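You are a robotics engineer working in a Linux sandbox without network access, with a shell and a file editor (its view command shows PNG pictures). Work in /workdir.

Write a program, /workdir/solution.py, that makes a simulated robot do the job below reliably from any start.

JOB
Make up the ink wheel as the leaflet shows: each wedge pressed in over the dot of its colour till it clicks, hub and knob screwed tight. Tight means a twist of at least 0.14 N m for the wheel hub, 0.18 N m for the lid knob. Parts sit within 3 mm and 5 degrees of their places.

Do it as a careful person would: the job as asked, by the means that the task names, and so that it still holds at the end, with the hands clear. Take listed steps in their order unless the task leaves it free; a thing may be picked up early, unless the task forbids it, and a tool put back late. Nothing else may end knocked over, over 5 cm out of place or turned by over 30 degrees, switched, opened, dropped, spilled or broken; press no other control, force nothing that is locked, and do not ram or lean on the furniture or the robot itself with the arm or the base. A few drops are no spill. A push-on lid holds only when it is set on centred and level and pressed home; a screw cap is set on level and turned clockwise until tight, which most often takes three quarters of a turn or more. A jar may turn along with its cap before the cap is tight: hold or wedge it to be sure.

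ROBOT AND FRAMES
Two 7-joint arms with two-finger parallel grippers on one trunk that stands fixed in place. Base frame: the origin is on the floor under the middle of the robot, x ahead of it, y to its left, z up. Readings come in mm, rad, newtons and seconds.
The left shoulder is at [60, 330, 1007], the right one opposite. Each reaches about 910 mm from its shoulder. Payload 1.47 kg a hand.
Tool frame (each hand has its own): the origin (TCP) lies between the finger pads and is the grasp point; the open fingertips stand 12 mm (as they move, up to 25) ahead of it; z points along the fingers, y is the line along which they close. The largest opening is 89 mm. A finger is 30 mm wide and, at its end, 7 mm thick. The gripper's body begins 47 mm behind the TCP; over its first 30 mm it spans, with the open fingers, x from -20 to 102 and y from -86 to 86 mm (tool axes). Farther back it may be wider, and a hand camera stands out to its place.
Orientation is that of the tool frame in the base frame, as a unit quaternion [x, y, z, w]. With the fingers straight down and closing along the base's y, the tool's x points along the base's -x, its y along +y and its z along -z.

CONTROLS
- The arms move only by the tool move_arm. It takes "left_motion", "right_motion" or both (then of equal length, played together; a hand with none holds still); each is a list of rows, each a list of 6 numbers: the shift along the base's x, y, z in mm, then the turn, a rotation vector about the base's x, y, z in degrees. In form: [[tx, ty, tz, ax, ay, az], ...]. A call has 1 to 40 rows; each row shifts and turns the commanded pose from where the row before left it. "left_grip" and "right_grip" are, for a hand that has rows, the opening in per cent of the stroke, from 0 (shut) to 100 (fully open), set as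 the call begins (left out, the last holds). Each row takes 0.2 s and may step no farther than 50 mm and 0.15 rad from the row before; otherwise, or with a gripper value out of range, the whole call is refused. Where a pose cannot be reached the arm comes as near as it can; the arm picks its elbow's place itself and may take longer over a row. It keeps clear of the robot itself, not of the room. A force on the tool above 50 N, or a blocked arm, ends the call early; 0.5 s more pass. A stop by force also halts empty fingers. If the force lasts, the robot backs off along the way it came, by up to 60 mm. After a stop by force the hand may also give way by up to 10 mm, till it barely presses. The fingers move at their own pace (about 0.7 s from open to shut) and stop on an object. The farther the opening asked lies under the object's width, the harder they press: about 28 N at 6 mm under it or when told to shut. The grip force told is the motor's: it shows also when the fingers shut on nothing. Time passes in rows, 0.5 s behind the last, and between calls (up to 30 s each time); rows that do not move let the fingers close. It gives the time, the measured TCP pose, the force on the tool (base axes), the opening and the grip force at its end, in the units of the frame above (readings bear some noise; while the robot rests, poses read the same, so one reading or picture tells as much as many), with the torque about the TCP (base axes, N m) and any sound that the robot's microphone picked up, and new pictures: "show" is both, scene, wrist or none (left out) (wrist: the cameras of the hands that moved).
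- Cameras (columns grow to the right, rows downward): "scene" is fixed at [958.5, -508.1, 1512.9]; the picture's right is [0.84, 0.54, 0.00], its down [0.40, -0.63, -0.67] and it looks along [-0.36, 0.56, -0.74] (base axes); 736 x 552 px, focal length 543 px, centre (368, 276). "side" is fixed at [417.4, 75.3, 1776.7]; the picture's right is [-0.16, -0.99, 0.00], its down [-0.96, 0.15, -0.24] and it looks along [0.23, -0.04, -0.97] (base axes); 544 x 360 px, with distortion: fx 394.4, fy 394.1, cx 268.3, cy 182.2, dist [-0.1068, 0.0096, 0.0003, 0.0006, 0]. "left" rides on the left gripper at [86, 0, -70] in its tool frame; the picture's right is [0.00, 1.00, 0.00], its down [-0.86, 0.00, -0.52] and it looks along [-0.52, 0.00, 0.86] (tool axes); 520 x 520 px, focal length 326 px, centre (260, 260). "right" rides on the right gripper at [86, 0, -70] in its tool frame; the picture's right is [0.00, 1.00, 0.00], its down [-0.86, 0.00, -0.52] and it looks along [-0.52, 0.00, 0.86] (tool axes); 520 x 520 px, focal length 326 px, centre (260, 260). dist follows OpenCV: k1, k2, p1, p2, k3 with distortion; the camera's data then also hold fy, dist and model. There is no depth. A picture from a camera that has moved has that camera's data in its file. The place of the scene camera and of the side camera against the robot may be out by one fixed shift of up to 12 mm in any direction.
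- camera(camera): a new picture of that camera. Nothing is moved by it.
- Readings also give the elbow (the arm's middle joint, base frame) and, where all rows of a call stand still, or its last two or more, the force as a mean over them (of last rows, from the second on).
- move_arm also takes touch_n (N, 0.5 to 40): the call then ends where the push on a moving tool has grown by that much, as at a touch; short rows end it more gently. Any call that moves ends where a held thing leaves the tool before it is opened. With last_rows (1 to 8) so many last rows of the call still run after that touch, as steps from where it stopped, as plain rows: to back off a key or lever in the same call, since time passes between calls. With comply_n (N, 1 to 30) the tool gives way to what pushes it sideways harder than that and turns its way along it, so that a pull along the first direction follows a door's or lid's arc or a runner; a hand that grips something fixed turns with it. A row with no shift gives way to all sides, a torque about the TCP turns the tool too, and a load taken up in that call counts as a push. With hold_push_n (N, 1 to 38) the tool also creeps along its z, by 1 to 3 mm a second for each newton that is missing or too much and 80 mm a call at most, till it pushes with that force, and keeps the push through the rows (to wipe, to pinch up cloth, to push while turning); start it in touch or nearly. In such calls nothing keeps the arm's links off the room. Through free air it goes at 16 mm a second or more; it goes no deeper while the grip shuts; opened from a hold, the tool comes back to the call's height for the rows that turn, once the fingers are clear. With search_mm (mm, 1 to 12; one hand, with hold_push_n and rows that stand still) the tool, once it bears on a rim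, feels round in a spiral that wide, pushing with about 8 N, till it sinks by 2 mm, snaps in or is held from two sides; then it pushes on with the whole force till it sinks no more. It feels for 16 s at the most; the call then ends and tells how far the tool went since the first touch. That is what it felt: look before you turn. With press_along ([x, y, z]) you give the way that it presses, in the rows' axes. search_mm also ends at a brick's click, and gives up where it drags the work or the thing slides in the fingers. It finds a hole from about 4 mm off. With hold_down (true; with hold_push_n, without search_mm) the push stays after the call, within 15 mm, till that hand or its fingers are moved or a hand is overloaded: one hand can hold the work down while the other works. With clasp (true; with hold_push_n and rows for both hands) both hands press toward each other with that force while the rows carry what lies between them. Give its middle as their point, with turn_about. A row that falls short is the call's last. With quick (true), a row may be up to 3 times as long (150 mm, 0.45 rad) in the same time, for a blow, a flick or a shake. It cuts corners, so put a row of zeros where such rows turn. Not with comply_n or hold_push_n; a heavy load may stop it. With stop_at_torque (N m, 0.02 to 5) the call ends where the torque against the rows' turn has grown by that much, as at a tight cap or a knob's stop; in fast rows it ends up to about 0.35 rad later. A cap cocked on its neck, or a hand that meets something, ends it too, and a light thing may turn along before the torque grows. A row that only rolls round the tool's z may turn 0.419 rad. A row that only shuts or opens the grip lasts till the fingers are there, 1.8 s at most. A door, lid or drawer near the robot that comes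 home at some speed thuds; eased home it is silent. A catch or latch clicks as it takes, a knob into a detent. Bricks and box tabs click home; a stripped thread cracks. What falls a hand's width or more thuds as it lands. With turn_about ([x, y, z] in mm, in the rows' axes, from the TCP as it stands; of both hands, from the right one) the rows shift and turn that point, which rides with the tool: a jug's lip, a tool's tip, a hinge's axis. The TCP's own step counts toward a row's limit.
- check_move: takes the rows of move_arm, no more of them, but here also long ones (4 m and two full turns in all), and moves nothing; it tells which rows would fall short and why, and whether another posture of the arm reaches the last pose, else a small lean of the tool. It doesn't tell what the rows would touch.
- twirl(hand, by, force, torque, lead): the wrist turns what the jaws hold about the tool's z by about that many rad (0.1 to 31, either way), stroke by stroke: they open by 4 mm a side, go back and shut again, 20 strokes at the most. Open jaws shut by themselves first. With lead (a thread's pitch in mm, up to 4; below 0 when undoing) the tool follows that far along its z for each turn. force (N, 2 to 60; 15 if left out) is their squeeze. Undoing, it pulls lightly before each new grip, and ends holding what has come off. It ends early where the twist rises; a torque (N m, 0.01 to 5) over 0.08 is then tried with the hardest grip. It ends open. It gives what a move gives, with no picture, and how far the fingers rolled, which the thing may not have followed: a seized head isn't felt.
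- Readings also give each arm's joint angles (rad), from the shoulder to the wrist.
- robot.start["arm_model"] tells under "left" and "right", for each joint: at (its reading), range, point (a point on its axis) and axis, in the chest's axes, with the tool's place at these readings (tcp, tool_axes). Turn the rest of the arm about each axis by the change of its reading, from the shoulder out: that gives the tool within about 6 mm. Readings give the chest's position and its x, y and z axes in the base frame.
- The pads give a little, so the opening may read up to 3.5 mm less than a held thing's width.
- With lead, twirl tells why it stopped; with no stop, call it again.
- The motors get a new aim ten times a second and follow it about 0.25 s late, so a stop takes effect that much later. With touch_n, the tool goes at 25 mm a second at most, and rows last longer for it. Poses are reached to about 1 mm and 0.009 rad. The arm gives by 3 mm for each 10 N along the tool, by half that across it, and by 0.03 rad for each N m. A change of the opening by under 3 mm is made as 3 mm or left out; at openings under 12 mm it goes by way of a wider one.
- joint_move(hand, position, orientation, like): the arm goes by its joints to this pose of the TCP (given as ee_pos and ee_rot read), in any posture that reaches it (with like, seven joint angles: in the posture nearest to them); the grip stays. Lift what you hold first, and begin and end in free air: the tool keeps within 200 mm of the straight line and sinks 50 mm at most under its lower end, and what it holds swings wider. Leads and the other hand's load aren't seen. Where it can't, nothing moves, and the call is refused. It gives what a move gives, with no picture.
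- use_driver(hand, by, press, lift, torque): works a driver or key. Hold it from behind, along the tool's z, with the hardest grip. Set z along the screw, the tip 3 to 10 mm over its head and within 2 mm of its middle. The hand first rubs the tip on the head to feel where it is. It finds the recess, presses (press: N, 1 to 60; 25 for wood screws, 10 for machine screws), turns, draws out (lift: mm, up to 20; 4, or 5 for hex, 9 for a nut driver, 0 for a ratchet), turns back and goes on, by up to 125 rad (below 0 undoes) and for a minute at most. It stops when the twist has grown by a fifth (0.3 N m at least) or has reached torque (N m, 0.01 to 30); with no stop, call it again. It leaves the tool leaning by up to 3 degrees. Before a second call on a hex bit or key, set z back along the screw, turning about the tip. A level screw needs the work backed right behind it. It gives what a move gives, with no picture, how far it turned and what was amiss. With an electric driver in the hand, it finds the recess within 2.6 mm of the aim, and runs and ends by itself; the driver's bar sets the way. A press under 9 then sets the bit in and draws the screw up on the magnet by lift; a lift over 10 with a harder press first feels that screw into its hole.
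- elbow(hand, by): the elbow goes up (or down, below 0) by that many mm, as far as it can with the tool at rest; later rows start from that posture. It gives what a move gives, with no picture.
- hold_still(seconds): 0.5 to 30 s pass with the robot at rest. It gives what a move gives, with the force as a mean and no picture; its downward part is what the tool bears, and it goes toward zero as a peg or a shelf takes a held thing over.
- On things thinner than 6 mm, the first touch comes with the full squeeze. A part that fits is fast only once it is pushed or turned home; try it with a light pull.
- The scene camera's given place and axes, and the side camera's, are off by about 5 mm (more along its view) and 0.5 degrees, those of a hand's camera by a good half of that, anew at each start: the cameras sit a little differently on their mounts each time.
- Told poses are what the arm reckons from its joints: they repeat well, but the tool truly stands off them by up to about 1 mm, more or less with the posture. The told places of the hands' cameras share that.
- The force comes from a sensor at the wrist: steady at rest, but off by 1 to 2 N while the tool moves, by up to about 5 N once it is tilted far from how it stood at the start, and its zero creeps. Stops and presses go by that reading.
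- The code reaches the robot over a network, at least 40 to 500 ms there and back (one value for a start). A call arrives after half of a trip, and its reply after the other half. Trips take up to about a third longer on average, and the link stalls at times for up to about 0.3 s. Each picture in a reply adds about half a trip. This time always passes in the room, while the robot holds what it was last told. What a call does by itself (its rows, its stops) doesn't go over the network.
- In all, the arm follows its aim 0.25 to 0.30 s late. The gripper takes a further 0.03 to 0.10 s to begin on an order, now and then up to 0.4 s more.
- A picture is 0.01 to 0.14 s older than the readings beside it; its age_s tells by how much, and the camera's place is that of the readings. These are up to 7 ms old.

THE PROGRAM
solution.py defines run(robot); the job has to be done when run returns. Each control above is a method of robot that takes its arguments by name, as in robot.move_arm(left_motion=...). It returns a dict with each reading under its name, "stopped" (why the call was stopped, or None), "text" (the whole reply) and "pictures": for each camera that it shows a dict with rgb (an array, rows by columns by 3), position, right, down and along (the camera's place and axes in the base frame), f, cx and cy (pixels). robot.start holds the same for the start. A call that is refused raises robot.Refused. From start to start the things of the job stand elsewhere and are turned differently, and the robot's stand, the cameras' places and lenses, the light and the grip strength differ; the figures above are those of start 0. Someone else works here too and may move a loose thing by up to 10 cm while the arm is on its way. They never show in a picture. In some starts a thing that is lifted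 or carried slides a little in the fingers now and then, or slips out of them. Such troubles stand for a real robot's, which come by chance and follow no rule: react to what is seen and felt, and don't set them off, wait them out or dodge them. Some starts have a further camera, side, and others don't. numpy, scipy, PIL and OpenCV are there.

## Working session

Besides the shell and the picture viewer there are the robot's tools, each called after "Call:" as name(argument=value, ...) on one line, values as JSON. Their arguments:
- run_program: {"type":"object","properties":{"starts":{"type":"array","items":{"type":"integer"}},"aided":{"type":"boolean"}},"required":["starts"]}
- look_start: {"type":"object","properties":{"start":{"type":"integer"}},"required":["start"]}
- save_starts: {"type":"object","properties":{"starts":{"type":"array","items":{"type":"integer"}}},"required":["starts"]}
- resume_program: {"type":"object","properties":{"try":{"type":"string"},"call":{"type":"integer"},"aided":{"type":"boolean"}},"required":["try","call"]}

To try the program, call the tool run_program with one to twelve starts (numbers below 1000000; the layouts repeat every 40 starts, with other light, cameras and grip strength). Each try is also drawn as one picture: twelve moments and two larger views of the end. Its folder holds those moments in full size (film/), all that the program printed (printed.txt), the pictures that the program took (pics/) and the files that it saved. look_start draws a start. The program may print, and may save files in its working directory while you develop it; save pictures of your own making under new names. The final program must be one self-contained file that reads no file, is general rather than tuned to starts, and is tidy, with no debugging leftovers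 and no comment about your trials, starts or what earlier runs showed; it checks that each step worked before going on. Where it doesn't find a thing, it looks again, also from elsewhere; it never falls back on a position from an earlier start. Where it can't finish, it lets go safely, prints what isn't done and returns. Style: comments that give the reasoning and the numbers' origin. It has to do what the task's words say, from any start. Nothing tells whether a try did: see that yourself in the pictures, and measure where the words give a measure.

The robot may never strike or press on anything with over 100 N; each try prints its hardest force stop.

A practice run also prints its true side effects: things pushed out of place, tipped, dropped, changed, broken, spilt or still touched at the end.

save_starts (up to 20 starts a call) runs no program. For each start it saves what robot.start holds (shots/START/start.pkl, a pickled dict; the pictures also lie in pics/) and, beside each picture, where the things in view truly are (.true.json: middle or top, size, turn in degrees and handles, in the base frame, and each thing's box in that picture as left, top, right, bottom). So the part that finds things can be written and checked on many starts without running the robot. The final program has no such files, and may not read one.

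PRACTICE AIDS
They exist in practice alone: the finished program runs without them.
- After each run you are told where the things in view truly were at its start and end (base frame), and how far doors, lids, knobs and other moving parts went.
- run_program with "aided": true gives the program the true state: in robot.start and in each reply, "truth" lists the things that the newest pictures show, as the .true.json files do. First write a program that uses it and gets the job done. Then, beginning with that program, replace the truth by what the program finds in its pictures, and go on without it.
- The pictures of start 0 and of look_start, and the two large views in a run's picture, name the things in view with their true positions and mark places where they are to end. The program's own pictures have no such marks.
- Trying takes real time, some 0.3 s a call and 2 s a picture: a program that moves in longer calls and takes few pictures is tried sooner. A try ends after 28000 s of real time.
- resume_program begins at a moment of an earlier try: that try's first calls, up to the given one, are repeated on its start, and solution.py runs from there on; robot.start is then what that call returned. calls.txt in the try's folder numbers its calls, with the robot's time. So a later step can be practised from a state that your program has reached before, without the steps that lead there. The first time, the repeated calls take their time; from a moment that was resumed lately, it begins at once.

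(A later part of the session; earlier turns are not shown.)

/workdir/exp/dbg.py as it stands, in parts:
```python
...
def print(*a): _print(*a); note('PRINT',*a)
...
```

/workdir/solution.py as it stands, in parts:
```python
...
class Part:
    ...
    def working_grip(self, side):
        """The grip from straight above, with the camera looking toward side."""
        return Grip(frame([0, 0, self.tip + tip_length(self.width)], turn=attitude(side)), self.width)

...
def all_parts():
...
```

View /workdir/v/l6027.png

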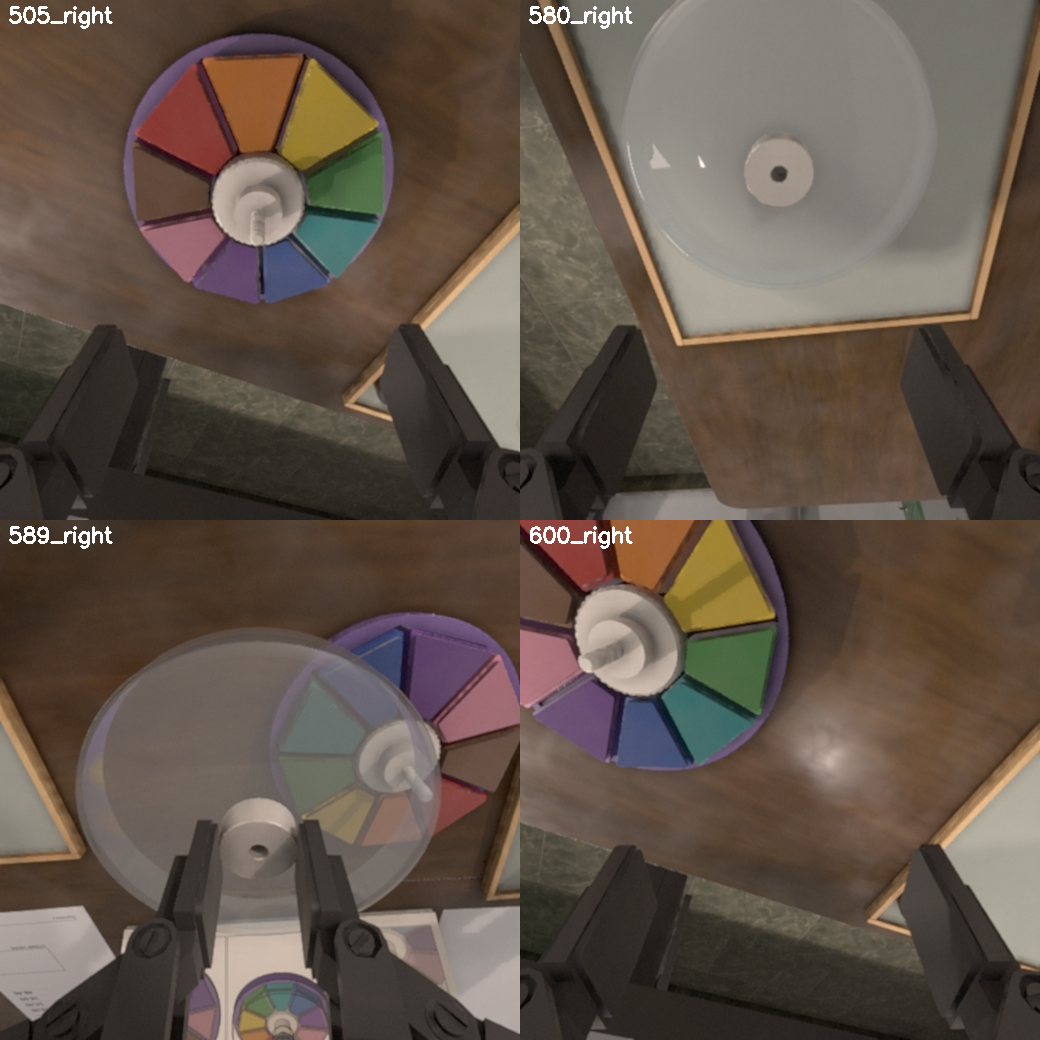

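```bash
cd /workdir && md5sum solution.py final_v1.py && cat src/f_job.py
```

```text
222a85a07f7c127f16eefbb4620eb00e  solution.py
222a85a07f7c127f16eefbb4620eb00e  final_v1.py
# The job

WHEEL_R = 72.0  # the lid's radius; the holder's is 2 mm less
SEATED_TOP = TABLE + POCKET_Z + WEDGE_TOP
LID_TOP = TABLE + 39.0
LEAD_IN = frame([5, 0, 0])  # where a wedge is let go, told from its seat
MISSED = 3.7  # an unpressed wedge feels 1 to 2 mm proud, one on a divider 5 or more


class Job:
    def __init__(self, robot):
        self.robot = robot
        self.left, self.right = Hand(robot, "left"), Hand(robot, "right")
        self.parts = all_parts()
        self.holder = None   # its pose, with x toward the red dot
        self.fitted = []     # the parts that are on it
        self.stock = []      # where the parts stood at first
        self.tries = 0       # how often the present step has gone wrong
        self.misgrips = []   # poses of the tool at which a pinch has failed in the present step

    def hand_for(self, part):
        return self.right if part.round else self.left

    def loose_parts(self):
        return [part for part in self.parts.values() if part.pose is not None and part not in self.fitted]

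    def filled(self):
        return [part.index for part in self.fitted if not part.round]

    # Getting about

    def wheel_top(self):
        return TABLE + max([WEDGE_TOP + 8] + [part.seat + part.top for part in self.fitted if part.round])

    def cruise(self):
        """A height of the TCP at which the fingertips pass 15 mm over the hub's pin, on the tray or the wheel."""
        return max(TRAY + self.parts["hub"].top, self.wheel_top()) + tip_length(0) + 15

    def skyline(self, a, b, radius, but=None):
        """The height of the tallest thing within radius of the way from a to b."""
        way = np.linspace(a, b, 40)
        things = [(part.place, part.radius, part.span(part.pose)[1]) for part in self.loose_parts() if part is not but]
        # A holder that is lost may stand anywhere.
        things.append((a if self.holder is None else self.holder[:3, 3], WHEEL_R, self.wheel_top()))
        return max([TRAY + WEDGE_TOP + 3] + [top for place, size, top in things
                                             if min(apart(place, point) for point in way) < radius + size + 15])

    def park(self, hand):
        place = [400, 400 * hand.sign, 1000]
        if apart(hand.aim, place) > 5:
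            hand.move(above(hand.aim, max(hand.aim[2], self.cruise() + 20)))
            hand.move(place, 180, (0, 0, 0))

    def travel(self, hand, place, yaw, lean=(0, 0, 0), gap=None):
        """Take the empty hand to a place, over all that stands on the table."""
        self.park(self.left if hand is self.right else self.right)
        joints = hand.read("joint angles")
        if place[2] < 950 and (joints[1] < 0.05 or abs(joints[2]) > 0.7):
            # Rows that take the upper arm through the upright swing the elbow aside, in the end
            # so far that the shoulder is at its stop. So that stretch is made by the joints.
            self.park(hand)
            hand.jump(hand.aim, 180)
            hand.jump(above(hand.shoulder + 560 * heading(hand.azimuth(place)), 930), 180)
        if hand.aim[2] < self.cruise():
            hand.move(above(hand.aim, self.cruise()), pace=20)
        hand.move(above(place, max(place[2], self.cruise())), yaw, lean, gap)
        if hand.touch(place[2], 5, 4):
            raise Setback("the hand came down on something")

    def survey(self, hand, x, y):
        """A wide view from 300 mm up; it shows from about 100 mm before (x, y) to 200 mm beyond."""
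        self.travel(hand, [x, y, 1000], 180, (0, -15, 0), OPEN)
        return hand.look()

    def close_view(self, hand, place, z, roll, past=45, aside=0):
        """A view from nearly straight above a place: the camera stands 86 mm behind the TCP."""
        yaw = hand.yaw_at(place, roll)
        station = above(place, max(z, self.cruise())) + past * heading(yaw) + aside * heading(yaw + 90)
        # Out of reach the hand first stays behind by up to 40 mm, and then leans.
        station -= np.clip(SPARE + 4 - hand.slack(station), 0, 40) * heading(hand.azimuth(station))
        self.travel(hand, station, yaw, hand.lean_for(station), OPEN)
        return hand.look()

    def stations(self, hand):
        """Places for wide views that together cover the table as far as this hand reaches, its own side first."""
        places = (600, 270), (490, 330), (600, 30), (490, 60), (580, 480), (690, 180), (560, -150)
        return [(x, y * hand.sign) for x, y in places]

    # The holder

    def wheel(self):
        """The holder with all that has been put on it."""
        return sum((part.shape.at(frame([0, 0, part.seat])) for part in self.fitted if part.round),
                   holder_shape(self.filled()))

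    def inks_seen(self, view, pose):
        """How many pockets would show their own colour, by dot or wedge, with the holder at this pose."""
        count = 0
        for index, ink in enumerate(INKS.values()):
            mark = carry(pose @ pocket(index), ring(4, WEDGE_TOP * (index in self.filled()), (4, 0), 8).points)
            count += view.shows(mark).all() and np.linalg.norm(tone(view.colour(mark))[:2] - ink[:2]) < 0.5
        return count

    def match_holder(self, view, around, radius, yaws, others=Shape()):
        """The holder's pose in a view, or None. Its nine sectors are told apart by their colours."""
        shape = self.wheel()
        pose = spot(view, shape, above(around, TABLE), radius, [frame(yaw=yaw) for yaw in yaws])[0]
        pose = max((pose @ frame(yaw=40 * step) for step in range(9)), key=lambda pose: self.inks_seen(view, pose))
        pose, _ = fit([view], shape, pose, {0: 2.5, 1: 2.5, 2: 8}, others)
        pose, agreement = fit([view], shape, pose, {0: 1, 1: 1, 5: 3, 2: 1}, others)
        inks = self.inks_seen(view, pose)
        note("holder", pose, agreement, inks)
        # A bare holder agrees by 0.8, a full one through the clear lid by 0.35, a wrong place by 0.2.
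        # The lid washes out the colours, but from the hub on they no longer matter.
        confirmed = self.holder is not None and apart(pose[:3, 3], around) < 4 and agreement > 0.22
        found = agreement > 0.3 and (inks >= 3 or self.parts["hub"] in self.fitted)
        return pose if confirmed or found else None

    def seek_holder(self):
        """Look for the holder between the arms, from one place after another."""
        for x, y in [(620, 0), (500, 0), (620, 150), (620, -180), (700, -30)]:
            view = self.survey(self.right, x, y)
            pose = self.match_holder(view, [x + 40, y], 190, np.arange(0, 360 if self.fitted else 40, 4))
            if pose is not None:
                self.holder = frame(above(pose[:3, 3], TABLE), bearing(pose[:, 0]))
                return
        raise Setback("the holder is not to be seen")

    def track_holder(self, view, others=Shape()):
        """Renew the holder's pose from a close view; every push shifts it a little."""
        yaw = bearing(self.holder[:, 0])
        pose = self.match_holder(view, self.holder[:3, 3], 25, yaw + np.arange(-20, 21, 4), others)
        if pose is None:
            self.holder = None
            raise Setback("the holder is not where it was")
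        self.holder = frame(above(pose[:3, 3], TABLE), bearing(pose[:, 0]))
        return pose

    def view_holder(self, hand):
        view = self.close_view(hand, self.holder[:3, 3], 860, 180, 30)
        self.track_holder(view)
        return view

    def calibrate(self, hand):
        """Find how a camera sits on its hand, from four views of the holder."""
        views, poses = [], []
        for roll, aside in ((60, 0), (180, 45), (180, -45), (300, 0)):
            views.append(self.close_view(hand, self.holder[:3, 3], 870, roll, 30, aside))
            poses.append(self.track_holder(views[-1]))
        mount = mount_error(views, self.wheel(), poses)
        places = []
        for view in views:
            view.remount(mount)
            places.append(self.track_holder(view)[:3, 3])
        note("mount", hand.side, mount, np.ptp(places, axis=0))
        if np.ptp(places, axis=0)[:2].max() > 1.5:
            raise Setback("the views of the holder disagree")
        hand.mount = mount

    def room(self, hand, around, but=None):
        """A grid of places on the table, and how far each is from any edge or thing but one part (None: the holder)."""
        around, edges = np.asarray(around, float), []
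        for aside in (-40, 40):
            view = self.survey(hand, min(around[0] - 60, 660), around[1] + aside)
            light, grid, seen = view.plan(around - 260, around + 260, TABLE + 3, 2.0)
            tones = cv2.GaussianBlur(tone(light), (0, 0), 1)
            step = np.linalg.norm(cv2.morphologyEx(tones, cv2.MORPH_GRADIENT, np.ones((4, 4))), axis=-1)
            # Rims and parts make a step of 0.9 or more, shadows one of 0.3.
            edges.append((step > 0.6) | ~seen)
        # A sheen on the table moves with the camera, so only what both views show counts.
        blocked = edges[0] & edges[1]
        things = {part: (part.place, part.radius) for part in self.loose_parts()}
        things[None] = self.holder[:3, 3], WHEEL_R + 6
        place, radius = things.pop(but)
        blocked &= np.linalg.norm((grid - place)[..., :2], axis=-1) > radius + 4
        for place, radius in things.values():
            blocked |= np.linalg.norm((grid - place)[..., :2], axis=-1) < radius
        return grid, 2.0 * cv2.distanceTransform(np.pad(~blocked, 1).astype(np.uint8), cv2.DIST_L2, 5)[1:-1, 1:-1]

    def want_of_reach(self, place):
        """By how much the hands fall short of a holder here, when the next pockets face the left arm."""
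        near_pockets = above(place, 790) - 30 * heading(self.left.azimuth(place))
        left = 2 * SPARE - self.left.slack(near_pockets) if len(self.filled()) < len(LEAFLET) else 0
        # The right arm is stretched most at the knob, with its TCP about 95 mm over the table.
        return max(0, left, 2 * SPARE - self.right.slack(above(place, TABLE + 95)))

    def handy_place(self):
        """The nearest place that the holder can slide to in a straight line and both hands reach."""
        start = self.holder[:3, 3]
        grid, clear = self.room(self.right, start)

        def clearance(place):
            return clear[tuple(np.rint((place - grid[0, 0])[:2] / 2).astype(int))]

        need = min(WHEEL_R + 4, clearance(start) - 2)
        places = [start + step * heading(angle) for step in range(0, 170, 5) for angle in range(0, 360, 10)]
        places.sort(key=lambda place: 10 * self.want_of_reach(place + [3, 0, 0]) + apart(place, start))
        return next(place for place in places if min(map(clearance, np.linspace(start, place, 20))) >= need)

    def shift_holder(self, place, turn):
        """Slide the holder by its stud or the hub's pin, and turn it; it is lifted by 1 mm so that it doesn't rub."""
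        hand, hub = self.right, self.parts["hub"]
        self.view_holder(hand)
        start = self.holder[:3, 3]
        lean = hand.lean_for(above(start, 785))
        along = attitude(0, lean).apply([0, 0, 1])
        # The tips' low corner goes 7 mm down the stud, which is 3 mm over the plateau round it.
        top = hub.seat + hub.top if hub in self.fitted else STUD_TOP
        grasp = start + [0, 0, top - 7 + 15 * np.hypot(*along[:2])] - tip_length(6) * along
        yaw = hand.yaw_at(start, 180 + turn / 2)
        self.travel(hand, grasp + [0, 0, 25], yaw, lean, 13)
        if hand.touch(grasp[2], 4, 1.5):
            raise Setback("the fingers did not get down beside the stud")
        hand.grip(0)
        hand.move(hand.aim + [0, 0, 1])
        hand.move(hand.aim + place - start, yaw + turn, pace=10)
        hand.move(hand.aim - [0, 0, 1])
        hand.grip(13)
        hand.move(hand.aim + [0, 0, 30], pace=10)
        self.holder = frame(place, bearing(self.holder[:, 0]) + turn)
        self.view_holder(hand)

    def ready_holder(self, part):
        """See to it that the holder is known and stands where this part can be put on it."""
        if self.holder is None:
            self.seek_holder()
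        elif self.tries:
            self.view_holder(self.hand_for(part))
        if not self.right.mount.any():
            self.calibrate(self.right)
        if part in self.fitted:
            return
        for _ in range(3):
            if self.want_of_reach(self.holder[:3, 3]) < SPARE:
                break
            self.shift_holder(self.handy_place(), 0)
        if part.round:
            return
        if not self.left.mount.any():
            self.calibrate(self.left)
        if self.left.slack(above((self.seat(part) @ LEAD_IN)[:3, 3], 790)) < SPARE:
            # The leaflet's steps fill three pockets in a row: turn the middle one to the left arm.
            place, middle = self.holder[:3, 3], part.index // 3 * 3 + 1
            facing = bearing((self.holder @ pocket(middle))[:, 0])
            self.shift_holder(place, wrap(self.left.azimuth(place) + 180 - facing))

    def seat(self, part):
        return self.holder @ pocket(part.index)

    # Loose parts

    def areas(self, place, radius):
        """Where to seek a part near a place: at the trays' height and, if it may have fallen there, on the wheel."""
        areas = [(above(place, TRAY), radius)]
        if self.fitted and apart(place, self.holder[:3, 3]) < radius + WHEEL_R:
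            top = LID_TOP if self.parts["lid"] in self.fitted else SEATED_TOP
            areas.append((above(place, top), radius) if radius < WHEEL_R else (above(self.holder[:3, 3], top), WHEEL_R))
        return areas

    def take_stock(self):
        """Note what stands where, so that it is kept clear of; each part is looked at anew before it is taken."""
        for hand in (self.left, self.right):
            x, y = self.stations(hand)[0]
            view = self.survey(hand, x, y)
            for part in self.parts.values():
                if self.hand_for(part) is hand:
                    sightings = part.sightings(view, self.areas([x + 30, y], 250), 2)
                    if sightings and sightings[0][0] > 0.42:
                        part.pose = sightings[0][1]
        self.stock = [part.place[:2] for part in self.loose_parts()]
        note("stock", [part.name for part in self.parts.values() if part.pose is None])

    def leads(self, part):
        """Places to look for a part, each with a radius: where it was last seen, then what wide views suggest."""
        hand = self.hand_for(part)
        stations, faint = self.stations(hand), []
        if part.pose is not None:
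            yield part.place, 65
            stations.insert(0, (np.clip(part.place[0] - 50, 450, 680), part.place[1]))
        for x, y in stations:
            for score, pose in part.sightings(self.survey(hand, x, y), self.areas([x + 30, y], 230), 3)[:4]:
                place = pose[:3, 3]
< truncated lines 286-428 >
...t has room."""
        hand = self.hand_for(part)
        part.home = self.free_place(part)
        things = sum((other.shape.at(other.pose) for other in self.loose_parts() if other is not part),
                     self.wheel().at(self.holder))
        lid = self.parts["lid"]
        if lid is not part and lid.pose is not None:
            things += LID_PLATE.at(lid.pose)

        def cost(grip):
            """In degrees of the hand's lean. Under 762 the fingers may meet a tray's rim."""
            tool, tilt = part.pose @ grip.tool, np.degrees(part.righting(grip).magnitude())
            lowest = carry(tool, hand_points(grip.width + 12))[:, 2].min()
            return (180 - tilt_of(tool) + grip.flaw - 10 * min(0, self.ease_of(hand, tool)) + 60 * self.failures(tool)
                    + 0.3 * tilt + 3 * max(0, tilt - 42) + 3 * max(0, 762 - lowest))

        for grip in sorted(part.grips(part.pose), key=cost):
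            tool = part.pose @ grip.tool
            points = carry(tool @ frame([0, 0, 1]), np.r_[hand_points(grip.width), hand_points(grip.width + 14)])
            blocked = things.hides(points, carry(tool, [0, 0, -5000])).any()
            if points[:, 2].min() > part.span(part.pose)[0] and not blocked:
                note("rearrange", part.name, part.home, grip.width, grip.flaw, yaw_and_lean(tool), self.ease_of(hand, tool), cost(grip))
                self.pinch(part, grip)
                return self.put_down(part)
        raise Setback("there is no room for the fingers")

    def take(self, part):
        """Pick up a part that has been found, so that it can go to its seat."""
        hand = self.hand_for(part)
        for _ in range(5):
            if part.round:
                # Each try comes from another side, in case a neighbour is in the way.
                yaw = hand.yaw_at(part.place, 90 + 45 * (self.tries % 4))
                part.pose = part.pose @ frame(yaw=yaw - 90 - bearing(part.pose[:, 0]))
                grips = [part.working_grip(90)]
            else:
                grips = [part.working_grip(side) for side in (90, -90)]
                ends = part.pose, self.seat(part) @ LEAD_IN
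                grips.sort(key=lambda grip: -min(self.ease_of(hand, pose @ grip.tool) for pose in ends))
            tool = part.pose @ grips[0].tool
            if self.lies_flat(part.pose) and self.ease_of(hand, tool) >= 0 and not self.failures(tool):
                part.home = part.place
                return self.pinch(part, grips[0])
            tumbled = tilt_of(part.pose) > 45
            self.rearrange(part)
            self.find(part, tumbled)
        raise Setback("it would not lie flat")

    def check_hold(self, view, part):
        """A part that has slid in the fingers has to be gripped anew."""
        expected = view.tool @ self.hand_for(part).load
        pose, _ = fit([view], part.shape, expected, {1: 6})
        slid = (np.linalg.inv(expected) @ pose)[1, 3]
        note("in hand", part.name, slid, _, self.hand_for(part).gap, true_load(self.hand_for(part), part, expected))
        # A wedge that has sunk in the fingers still goes in, and that is its shortest way down.
        if abs(slid) > (2.2 if part.round else 5):
            raise Setback("it has slid in the fingers")

    def hover(self, part, seat):
        """Bring the held part over its seat on the holder; gives the tool's pose for that seat."""
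        hand = self.hand_for(part)
        for _ in range(3):
            before = self.holder[:3, 3]
            self.carry_to(part, seat())
            view = hand.look()
            self.check_hold(view, part)
            self.track_holder(view, part.shape.at(view.tool @ hand.load))
            if apart(before, self.holder[:3, 3]) < 8:
                break
        tool = seat() @ np.linalg.inv(hand.load)
        if self.ease_of(hand, tool) < -SPARE / 2:
            raise Setback("its place is out of reach")
        return tool

    # The wedges

    def set_wedge(self, part):
        self.find(part, self.tries > 0)
        off = np.linalg.inv(self.seat(part)) @ part.pose
        at_pocket = np.hypot(*off[:2, 3]) < 9 and abs(bearing(off[:, 0])) < 15 and tilt_of(off) < 20
        # One that rests on the edge of its pocket is coaxed twice before it is taken out again.
        if not at_pocket or self.proud(part) > MISSED:
            if at_pocket and self.tries % 3:
                self.coax(part)
            else:
                self.take(part)
                self.slide_in(part)
        self.press_wedge(part)
        self.fitted.append(part)

    def slide_in(self, part):
        """Lay the held wedge on the rim, 5 mm out from its seat, and push it in with the outer finger.

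        The pocket has 0.45 mm of play, but out there the dividers leave 2 mm more and guide it in.
        """
        hand = self.left
        tool = self.hover(part, lambda: self.seat(part) @ LEAD_IN)
        # The inner finger is wider than the wedge's narrow end, so it has to stay over the neighbours.
        place = above(tool[:3, 3], SEATED_TOP + tip_length(part.width) + 2)
        early = hand.home_in(place, 7, yaw_and_lean(tool)[0], force=2)
        if early:
            note("touched", hand.place - place)
            hand.move(hand.aim + [0, 0, 1.5])
        note("released at", hand.place - place)
        part.pose = self.seat(part)
        hand.release(part.width + 10)
        if early and hand.touch(place[2], 2):
            hand.move(hand.aim + [0, 0, 1.5])
        # It is 5 mm up to the wedge, 3 by which its top tips away, and 4.5 off the rim. Then 3.5 mm
        # more for the arm's errors, rising so that the finger passes over a wedge that has dropped in.
        outward = self.seat(part)[:3, 0]
        hand.move(hand.aim - 12.5 * outward, pace=2)
        note("pushed", (hand.place - place) @ self.seat(part)[:3, :3])
        hand.move(hand.aim - 3.5 * outward + [0, 0, 2], pace=2)
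        note("pushed", (hand.place - place) @ self.seat(part)[:3, :3])
        hand.move(hand.aim + 6 * outward + [0, 0, 2], pace=3)
        hand.move(hand.aim + [0, 0, 12], pace=6)

    def feel(self, hand, place, yaw):
        """How far above a place the shut fingertips meet something; they stay in touch."""
        tool = place + [0, 0, tip_length(0)]
        if apart(hand.aim, tool) > 45:
            self.travel(hand, tool + [0, 0, 15], yaw, gap=0)
        hand.move(above(hand.aim, tool[2] + 15), pace=6)
        hand.move(tool + [0, 0, 15], yaw, gap=0)
        hand.touch(tool[2] - 4, 2)
        note("felt", place, hand.place[2] - tool[2])
        return hand.place[2] - tool[2]

    def across(self, hand, place, direction):
        """The yaw that lays the fingers' broad side across a direction."""
        return min((direction + side for side in (90, -90)), key=lambda yaw: abs(hand.roll(place, yaw) - 180))

    def proud(self, part):
        """How far a wedge stands over the height of one that is pressed home."""
        hand, top = self.left, carry(self.seat(part), [4, 0, WEDGE_TOP])
        return self.feel(hand, top, hand.yaw if apart(hand.aim, top) < 45 else hand.yaw_at(top, 180))

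    def coax(self, part):
        """Feel which side of a wedge rests high, and push that side toward the pocket's middle."""
        hand, corners = self.left, carry(self.seat(part), np.c_[trapezium(), np.full(4, WEDGE_TOP)])
        sides = []
        for a, b in zip(corners, np.roll(corners, -1, 0)):
            edge, outward = (a + b) / 2, bearing(b - a) - 90
            yaw = self.across(hand, edge, outward)
            sides.append((self.feel(hand, edge + 2 * heading(outward), yaw), outward, yaw, edge))
        # The fingers are broad enough to reach a high end from both flanks, so opposite sides are compared.
        _, outward, yaw, edge = sides[int(np.argmax([sides[k][0] - sides[k - 2][0] for k in range(4)]))]
        note("coax", outward - bearing(self.seat(part)[:, 0]))
        # The shut fingers are 14 mm thick. They pass just over a wedge that has dropped in,
        # and go 5 mm past the edge, since the high side's top leans inward by that much.
        self.feel(hand, edge + [0, 0, 6.5] + 16 * heading(outward), yaw)
        hand.move(hand.aim - 14 * heading(outward), pace=2)

    def press_wedge(self, part):
        """Press a wedge home with the shut fingers; it clicks at between 12 and 22 N."""
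        hand = self.left
        before = self.proud(part)
        if not -2.5 < before < MISSED:
            raise Setback("it did not drop into its pocket")
        clicked = hand.press(22) or hand.press(12)
        note("press", clicked, hand.read("contact_force"))
        # To the touch it sinks by 1.1 mm as it clicks.
        clicked = clicked or before - self.proud(part) > 0.7
        hand.move(hand.aim + [0, 0, 18], pace=4)
        if not clicked:
            raise Setback("it did not click")

    # Hub, lid and knob

    def put_on(self, part):
        """Lower a part over the wheel's pin. If it lands on the pin's top, it is tried a little aside."""
        hand = self.right
        self.find(part, self.tries > 0)
        self.take(part)

        def on_top():
            return frame(self.holder[:3, 3] + [0, 0, part.perch], hand.yaw_at(self.holder[:3, 3], 30) - 90)

        tool = self.hover(part, on_top)
        yaw, place = yaw_and_lean(tool)[0], tool[:3, 3]
        for radius, angle in [(0, 0)] + [(0.9, 60 * k) for k in range(6)] + [(1.8, 36 * k) for k in range(10)]:
            hand.home_in(place + radius * heading(angle) + [0, 0, 3], 6, yaw)
            hand.touch(place[2] - part.perch + part.seat - 3, 3)
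            foot = part.perch + hand.place[2] - place[2]
            note("lowered", part.name, radius, angle, hand.place - place, foot)
            # Hub and knob stop on their threads, 4 mm over their seats.
            if abs(foot - part.seat - 4 * bool(part.torque)) < 2.5:
                self.let_go(part)
                self.fitted.append(part)
                return
        raise Setback("it did not go over the pin")

    def regrip(self, part, roll):
        """Open, turn the wrist back and grip anew; gives the torque sensor's zero."""
        hand = self.right
        axis = above(hand.place, TABLE + part.seat + part.screw_tip + tip_length(part.width))
        hand.grip(part.width + 9)
        hand.resync()
        hand.move(axis + [0, 0, 12])
        if hand.home_in(axis, 5, hand.yaw_at(axis, roll)):
            raise Setback("the fingers landed on something")
        zero = hand.read("torque")[2]
        hand.grip(0)
        note("regrip", hand.place - axis, hand.gap, hand.read("contact_force"), zero)
        if abs(hand.gap - part.width) > 3:
            raise Setback("the fingers did not close on it")
        # The arm gives outward under each push and takes the wheel along: draw it back.
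        hand.move(above(self.holder[:3, 3], axis[2]))
        return zero

    def screw_on(self, part):
        """Run the part down in long strokes, then tighten it slowly.

        The hand's push holds the wheel down: it turns along only at 0.02 N m for each newton.
        From 14 N on the fingers begin to slide down the knob.
        """
        hand = self.right
        self.view_holder(hand)
        over = above(self.holder[:3, 3], self.cruise())
        self.travel(hand, over, hand.yaw_at(over, 30), gap=part.width + 9)
        pushes, snug, twists = [11, 12, 13, 13, 14, 12, 13, 11], False, [0] * 6
        for _ in range(18):
            # The fingers hold best on the facets that they have settled on, so they go back by quarter turns.
            zero = self.regrip(part, 120 + (hand.roll(hand.aim, hand.yaw) - 120) % 90 if snug else 30)
            if snug:
                # Single readings scatter by 0.03 N m, so the twist that counts is the least of the six highest.
                twists = sorted(twists + hand.tighten(pushes[0], zero))[-6:]
                snug = twists[-1] > 0.1
                pushes = pushes[snug:]
            else:
                snug = hand.spin()
            if twists[0] >= part.torque + 0.07 or not pushes:
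                break
        hand.grip(part.width + 9)
        hand.resync()
        hand.move(hand.aim + [0, 0, 30], pace=6)
        note("twist", part.name, np.array(twists))
        if twists[0] < part.torque + 0.03:
            raise Setback("it did not get tight")
        height = self.feel(hand, self.holder[:3, 3] + [0, 0, part.seat + part.top], hand.yaw)
        hand.move(hand.aim + [0, 0, 15], pace=6)
        if abs(height) > 2.2:
            raise Setback("it is not down on its seat")

    # The whole job

    def recover(self):
        """After a setback: put down what is still held, and get the fingers open and clear."""
        for hand in (self.left, self.right):
            part = hand.held
            if part is not None:
                part.pose = frame(above(carry(hand.pose @ hand.load, part.middle), TRAY))
                hand.release(hand.width - 10)
                if hand.gap > hand.width - 6:
                    hand.held = part
                    self.put_down(part)
            if hand.gap < OPEN - 6:
                hand.grip(hand.gap + 6)
            if hand.aim[2] < self.cruise():
                hand.move(above(hand.aim, self.cruise()), pace=10)

    def steps(self):
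        hub, lid, knob = (self.parts[name] for name in ("hub", "lid", "knob"))
        return ([("press in", self.set_wedge, self.parts[name]) for name in LEAFLET]
                + [("put on", self.put_on, hub), ("tighten", self.screw_on, hub), ("put on", self.put_on, lid),
                   ("put on", self.put_on, knob), ("tighten", self.screw_on, knob)])

    def perform(self, step, part):
        """Try a step until its checks pass, up to nine times."""
        self.misgrips = []
        for self.tries in range(9):
            try:
                self.recover()
                if not self.loose_parts() and not self.fitted:
                    self.take_stock()
                self.ready_holder(part)
                return step(part)
            except Setback as setback:
                print(f"{part.name}: {setback}")
        raise Stuck(f"no luck with the {part.name}")

    def withdraw(self):
        """Leave the hands empty and well clear of the table."""
        for _ in range(3):
            try:
                self.recover()
                for hand in (self.left, self.right):
                    self.park(hand)
                return
            except (Setback, self.robot.Refused) as setback:
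                print(f"withdrawing: {setback}")


def run(robot):
    job = Job(robot)
    steps = job.steps()
    try:
        while steps:
            job.perform(*steps[0][1:])
            steps.pop(0)
        print("The ink wheel is made up.")
    except (Stuck, robot.Refused) as reason:
        print(f"Stopped: {reason}. Not done: " + ", ".join(f"{verb} the {part.name}" for verb, _, part in steps))
    note(job)
    job.withdraw()
```

```bash
cd /workdir && sed -n 284,432p src/f_job.py; cat build.py
```

```text
                if hand.slack(place + [0, 0, 35], hand.outward(place, 30)) < 0:
                    continue
                # Upright a part scores 0.45 or more, tumbled as little as 0.03.
                if score > 0.35:
                    yield place, 30
                elif score > 0.02:
                    faint.append((score, place))
        faint.sort(key=lambda lead: -lead[0])
        for k, (_, place) in enumerate(faint):
            if all(apart(place, other) > 25 for _, other in faint[:k]):
                yield place, 30

    def lies_flat(self, pose):
        """Whether a part stands on the table or a tray; fits are good to 2 degrees and 1.7 mm."""
        return (tilt_of(pose) < 3.5 and min(abs(pose[2, 3] - z) for z in (TABLE, TRAY)) < 2.4
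                and apart(pose[:3, 3], self.holder[:3, 3]) > WHEEL_R)

    def inspect(self, part, place, radius, thorough):
        """The pose of a part near a place, from views on opposite sides; None if it isn't there."""
        hand, z = self.hand_for(part), TRAY + part.top + 70
        rolls = sorted((90, 270), key=lambda roll: abs(roll - hand.roll(hand.aim, hand.yaw)))
        views = [self.close_view(hand, place, z, rolls[0])]
        sightings = [pose for _, pose in part.sightings(views[0], self.areas(place, radius), 2)
                     if part.fill(views[0], pose) > 0.3]
        if not sightings:
            return None
        place = sightings[0][:3, 3]
        views.append(self.close_view(hand, place, z, rolls[1]))
        others = self.wheel().at(self.holder) if apart(place, self.holder[:3, 3]) < 2 * WHEEL_R else Shape()
        pose, agreement = fit(views, part.shape, sightings[0], part.spans(2.5, 4), others)
        score = agreement * min(part.cover(view, pose) for view in views)
        note("inspect", part.name, pose, tilt_of(pose), agreement, score)
        if thorough or score < 0.35 or not self.lies_flat(pose):
            # Three views from 35 degrees aside show its sides, and so how it is tilted and which way is up.
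            slanted = [self.close_view(hand, place, z, 180 + (rolls[1] - 180) * share, -15) for share in (1.3, 0, -1.3)]
            views = views[::-1] + slanted
            score, pose = part.puzzle_out(views, place, [ground[2] for ground, _ in self.areas(place, 10)], others)
            note("puzzle", part.name, pose, tilt_of(pose), part.span(pose)[0], score, true_near(hand, part, pose))
            if score < 0.3:
                return None
        if self.lies_flat(pose):
            ground = min((TABLE, TRAY), key=lambda z: abs(z - pose[2, 3]))
            level = frame(above(carry(pose, part.middle), ground), bearing(pose[:, 0]))
            pose, _ = fit(views, part.shape, level, {0: 1, 1: 1} if part.round else {0: 1, 1: 1, 5: 2})
        return pose

    def find(self, part, thorough):
        """Renew a part's pose. The search runs twice, since the part may be moved while it goes on."""
        for _ in range(2):
            for place, radius in self.leads(part):
                pose = self.inspect(part, place, radius, thorough)
                if pose is not None:
                    part.pose = pose
                    return
        raise Stuck(f"the {part.name} is not to be seen")

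    def sheathed(self, part, load, width):
        """How far the hand has to draw back for its fingertips to be 5 mm clear of a part."""
        return tip_length(width) - carry(load, part.hull)[:, 2].min() + 5

    def pinch(self, part, grip):
        """Come in with 6 mm of room on each side, and squeeze fully."""
        hand, tool, load = self.hand_for(part), part.pose @ grip.tool, np.linalg.inv(grip.tool)
        yaw, lean = yaw_and_lean(tool)
        rise = self.sheathed(part, load, grip.width)
        self.misgrips.append(tool)
        self.travel(hand, carry(tool, [0, 0, -rise - 8]), yaw, lean, grip.width + 12)
        if hand.home_in(tool[:3, 3], rise, yaw, lean, 4, 1.2):
            raise Setback("the fingers landed on something")
        hand.grip(grip.width - 10)
        note("pinch", part.name, hand.gap, np.linalg.inv(tool) @ hand.pose)
        if not -4 < hand.gap - grip.width < 2.5:
            raise Setback("the fingers did not close on it")
        self.misgrips.pop()
        # Closing centres the part between the fingers and squares it to them; the hand's other errors stay.
        load[[0, 2], 3] = (np.linalg.inv(hand.pose) @ part.pose)[[0, 2], 3]
        hand.held, hand.load, hand.width = part, load, grip.width

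    def carry_to(self, part, pose):
        """Carry the held part low, so that a fall would be short, to above a pose for it."""
        hand = self.hand_for(part)
        tool = pose @ np.linalg.inv(hand.load)
        yaw, lean = yaw_and_lean(tool)
        hang = max(tool[2, 3] - part.span(pose)[0], hand.place[2] - part.span(hand.pose @ hand.load)[0])
        # As the hand swings the part dips by up to 0.15 mm a degree, and a leaning hand needs more room.
        swing = max(np.linalg.norm(lean), np.linalg.norm(hand.lean))
        z = self.skyline(hand.aim, tool[:3, 3], part.radius + 2 * swing, part) + 6 + hang + 0.15 * swing
        if hand.aim[2] < z:
            hand.move(above(hand.aim, z), pace=10)
        hand.move(above(tool[:3, 3], z), yaw, lean, pace=25)

    def let_go(self, part):
        hand = self.hand_for(part)
        part.pose = hand.pose @ hand.load
        hand.release(hand.width + 7)
        hand.move(hand.aim - (self.sheathed(part, hand.load, hand.width) + 4) * hand.pose[:3, 2], pace=6)

    def put_down(self, part):
        """Set the held part on its home, as upright as the grip allows, the hand leaning away from its shoulder."""
        hand = self.hand_for(part)
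        stance = frame(turn=part.righting(Grip(np.linalg.inv(hand.load), hand.width))) @ frame(-part.middle)
        poses = [frame(above(part.home, TRAY - part.span(stance)[0]), yaw) @ stance for yaw in range(0, 360, 10)]

        def ease(pose):
            tool = pose @ np.linalg.inv(hand.load)
            yaw, lean = yaw_and_lean(tool)
            roll = hand.roll(tool[:3, 3], yaw)
            return hand.slack(tool[:3, 3], lean) - 1000 * (abs(roll - 180) > 140) - 0.01 * abs(abs(roll - 180) - 90)

        pose = max(poses, key=ease)
        note("put down", part.name, pose, tilt_of(pose), yaw_and_lean(pose @ np.linalg.inv(hand.load)))
        self.carry_to(part, pose)
        hand.touch((pose @ np.linalg.inv(hand.load))[2, 3] - 10, 3, 1.5)
        note("landed", hand.place - (pose @ np.linalg.inv(hand.load))[:3, 3])
        self.let_go(part)

    def free_place(self, part):
        """A clear, flat place well within reach and near the part.

        The table's edge hardly shows against the floor, so the place lies between those where things have stood.
        """
        hand = self.hand_for(part)
        around = part.place - max(0, 70 - hand.slack(above(part.place, 790))) * heading(hand.azimuth(part.place))
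        grid, clear = self.room(hand, around, part)
        places, clear = grid[::3, ::3].reshape(-1, 3), clear[::3, ::3].ravel()
        outline = cv2.convexHull(np.float32(self.stock + [self.holder[:2, 3]]))
        wants = [part.radius + 18 - clear, [3 * SPARE - hand.slack(above(place, 790)) for place in places],
                 [-15 - cv2.pointPolygonTest(outline, place[:2], True) for place in places]]
        return places[np.argmin(np.linalg.norm(places - around, axis=1) + 30 * np.clip(wants, 0, None).sum(0))]

    def ease_of(self, hand, tool):
        """Above 0 where the arm reaches a pose of the tool, with its wrist 25 degrees from its ends."""
        yaw, lean = yaw_and_lean(tool)
        return min(hand.slack(tool[:3, 3], lean) - SPARE, 155 - abs(hand.roll(tool[:3, 3], yaw) - 180))

    def failures(self, tool):
        """How many pinches have failed with the fingers at much the same places."""
        return sum(apart(tool[:3, 3], other[:3, 3]) < 5 and abs(tool[:3, 1] @ other[:3, 1]) > 0.95
                   for other in self.misgrips)

    def rearrange(self, part):
        """Move a part that lies tilted, hemmed in or far off to a free place, by the best grip that has room."""
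        hand = self.hand_for(part)
        part.home = self.free_place(part)
        things = sum((other.shape.at(other.pose) for other in self.loose_parts() if other is not part),
                     self.wheel().at(self.holder))
        lid = self.parts["lid"]
        if lid is not part and lid.pose is not None:
            things += LID_PLATE.at(lid.pose)
import sys,glob,re
parts=sorted(glob.glob('src/*.py'))
txt='\n\n'.join(open(p).read().strip('\n')+'\n' for p in parts)
if len(sys.argv)>1:
    for m in sys.argv[1:]: txt+='\n\n'+open(m).read()
else:
    txt=''.join(l for l in txt.splitlines(True) if not l.strip().startswith('note('))
open('solution.py','w').write(txt)
print(len(txt.splitlines()),'lines')
```

```bash
cd /workdir && python3 - <<'E'
import solution as s, numpy as np
P=s.all_parts()
print(s.TABLE,s.TRAY)
for n,p in P.items():
    g=p.working_grip(90)
    print(n, 'r',round(p.radius,1),'top',p.top,'seat',getattr(p,'seat',None),'perch',getattr(p,'perch',None),'tcp z',g.tool[2,3].round(1), 'w',p.width)
E
ls runs 2>/dev/null | tail -5; ls -d try* */ | head -30
```

```text
750.0 755.0
red r 28 top 20.0 seat None perch None tcp z 36.7 w 38.0
orange r 28 top 20.0 seat None perch None tcp z 36.7 w 38.0
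yellow r 28 top 20.0 seat None perch None tcp z 36.7 w 38.0
green r 28 top 20.0 seat None perch None tcp z 36.7 w 38.0
teal r 28 top 20.0 seat None perch None tcp z 36.7 w 38.0
blue r 28 top 20.0 seat None perch None tcp z 36.7 w 38.0
purple r 28 top 20.0 seat None perch None tcp z 36.7 w 38.0
pink r 28 top 20.0 seat None perch None tcp z 36.7 w 38.0
brown r 28 top 20.0 seat None perch None tcp z 36.7 w 38.0
hub r 23 top 52.5 seat 8.7 perch 18.6 tcp z 44.4 w 21.6
lid r 72 top 35 seat 16 perch 38.5 tcp z 49.8 w 29.6
knob r 14 top 17.2 seat 51 perch 61.3 tcp z 29.5 w 27.3
034_start6027
034_start7029
034_start77
034_start78
034_start8005
exp/
pics/
runs/
shots/
src/
src_v1/
src_v2/
src_v3/
src_v4/
start0/
v/
```

```bash
cd /workdir && grep -n "def slack" -A22 src/*.py | head -60; grep -n "SPARE =" src/*.py; grep -n "def move" -A48 src/e*.py | head -120
```

```text
src/e_hand.py:77:    def slack(self, place, lean=(0, 0, 0)):
src/e_hand.py-78-        """How many mm of reach are left. By the arm's model its wrist lies 247 mm behind the TCP
src/e_hand.py-79-        and 76 mm off the tool's axis, and gets 649 mm from the shoulder."""
src/e_hand.py-80-        along = Rotation.from_rotvec(lean, degrees=True).apply([0, 0, -1])
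src/e_hand.py-81-        v = np.asarray(place) - 247 * along - self.shoulder
src/e_hand.py-82-        ahead = v @ along
src/e_hand.py-83-        return 649 - np.hypot(ahead, np.linalg.norm(v - ahead * along) - 76)
src/e_hand.py-84-
src/e_hand.py-85-    def lean_for(self, place):
src/e_hand.py-86-        """The least lean that reaches a place."""
src/e_hand.py-87-        leans = [self.outward(place, angle) for angle in range(41)]
src/e_hand.py-88-        return next((lean for lean in leans if self.slack(place, lean) >= SPARE), leans[-1])
src/e_hand.py-89-
src/e_hand.py-90-    def play(self, rows, gap=None, **options):
src/e_hand.py-91-        """Run rows, and tell whether they were stopped. The pads give by 3.5 mm at most, so 6 mean a loss."""
src/e_hand.py-92-        if gap is not None:
src/e_hand.py-93-            options[self.side + "_grip"] = float(np.clip(100 * gap / OPEN, 0, 100))
src/e_hand.py-94-        self.reply = self.robot.move_arm(**{self.side + "_motion": rows}, **options)
src/e_hand.py-95-        stopped = self.reply["stopped"] or ""
src/e_hand.py-96-        if "left the tool" in stopped or (self.held and self.gap < self.width - 6):
src/e_hand.py-97-            self.resync()
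src/e_hand.py-98-            raise Setback("it slipped out of the fingers")
src/e_hand.py-99-        return bool(stopped)
src/a_geom.py:20:SPARE = 8.0    # reach that is kept in hand, since the arm's model is good to about 6 mm
101:    def move(self, place=None, yaw=None, lean=None, gap=None, pace=40.0):
102-        """Go straight through free air, by pace mm a row; the wrist turns the way that it can."""
103-        place = self.aim if place is None else np.array(place, float)
104-        lean = self.lean if lean is None else np.array(lean, float)
105-        yaw = self.yaw if yaw is None else self.yaw_at(place, self.roll(place, yaw))
106-        swing = abs(yaw - self.yaw) + np.linalg.norm(lean - self.lean)
107-        count = int(max(1, np.ceil(np.linalg.norm(place - self.aim) / pace), np.ceil(swing / 8)))
108-        turns = [attitude(self.yaw + s * (yaw - self.yaw), self.lean + s * (lean - self.lean))
109-                 for s in np.linspace(0, 1, count + 1)]
110-        rows = [np.r_[(place - self.aim) / count, (b * a.inv()).as_rotvec(degrees=True)].tolist()
111-                for a, b in zip(turns, turns[1:])]
112-        start = self.yaw
113-        for first in range(0, count, 40):
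114-            self.yaw = start + (yaw - start) * min(first + 20, (first + count) / 2) / count
115-            if self.play(rows[first:first + 40], gap):
116-                self.resync()
117-                raise Setback("the hand met something on its way")
118-        self.aim, self.yaw, self.lean = place, yaw, lean
119-        if np.linalg.norm(self.place - place) > 2:
120-            self.play([STILL] * 3)
121-        if np.linalg.norm(self.place - place) > 2.5:
122-            note("fell short", self.side, place, self.place - place, self.slack(place, lean), self.roll(place, yaw), self.read("joint angles"), self.read("contact_force"))
123-            self.resync()
124-
125-    def jump(self, place, roll):
126-        """Go by the joints to a high, free place, into the posture with the elbow on top."""
127-        place = np.array(place, float)
128-        yaw = self.yaw_at(place, roll)
129-        like = [np.radians(-self.sign * self.azimuth(place)), 0, 0, 1.8, 0, 1.3, np.radians(roll - 180)]
130-        try:
131-            self.reply = self.robot.joint_move(hand=self.side, position=place.tolist(),
132-                                               orientation=attitude(yaw).as_quat().tolist(), like=like)
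133-        except self.robot.Refused as refusal:
134-            raise Setback("the arm can't change its posture") from refusal
135-        self.yaw = yaw
136-        self.resync()
137-        note("jump", self.side, place, self.place - place, self.read("joint angles"), said(self.reply))
138-
139-    def home_in(self, place, rise, yaw, lean=(0, 0, 0), force=3, tolerance=0.7):
140-        """Come to a place exactly, along the fingers from rise before it; tells whether a touch came first.
141-
142-        The arm keeps to its line best in slow descents, mostly to 0.4 mm; what is left is steered out.
143-        """
144-        along = attitude(yaw, lean).apply([0, 0, 1])
145-        for allowance in (1, 1, 1.2, 1.4, 1.7, 2.1):
146-            self.move(place - rise * along, yaw, lean)
147-            if apart(self.place, place - rise * along) < 3:
148-                touched = self.touch(place[2], force, 1, along)
149-                if touched or apart(self.place, place) < allowance * tolerance:
```

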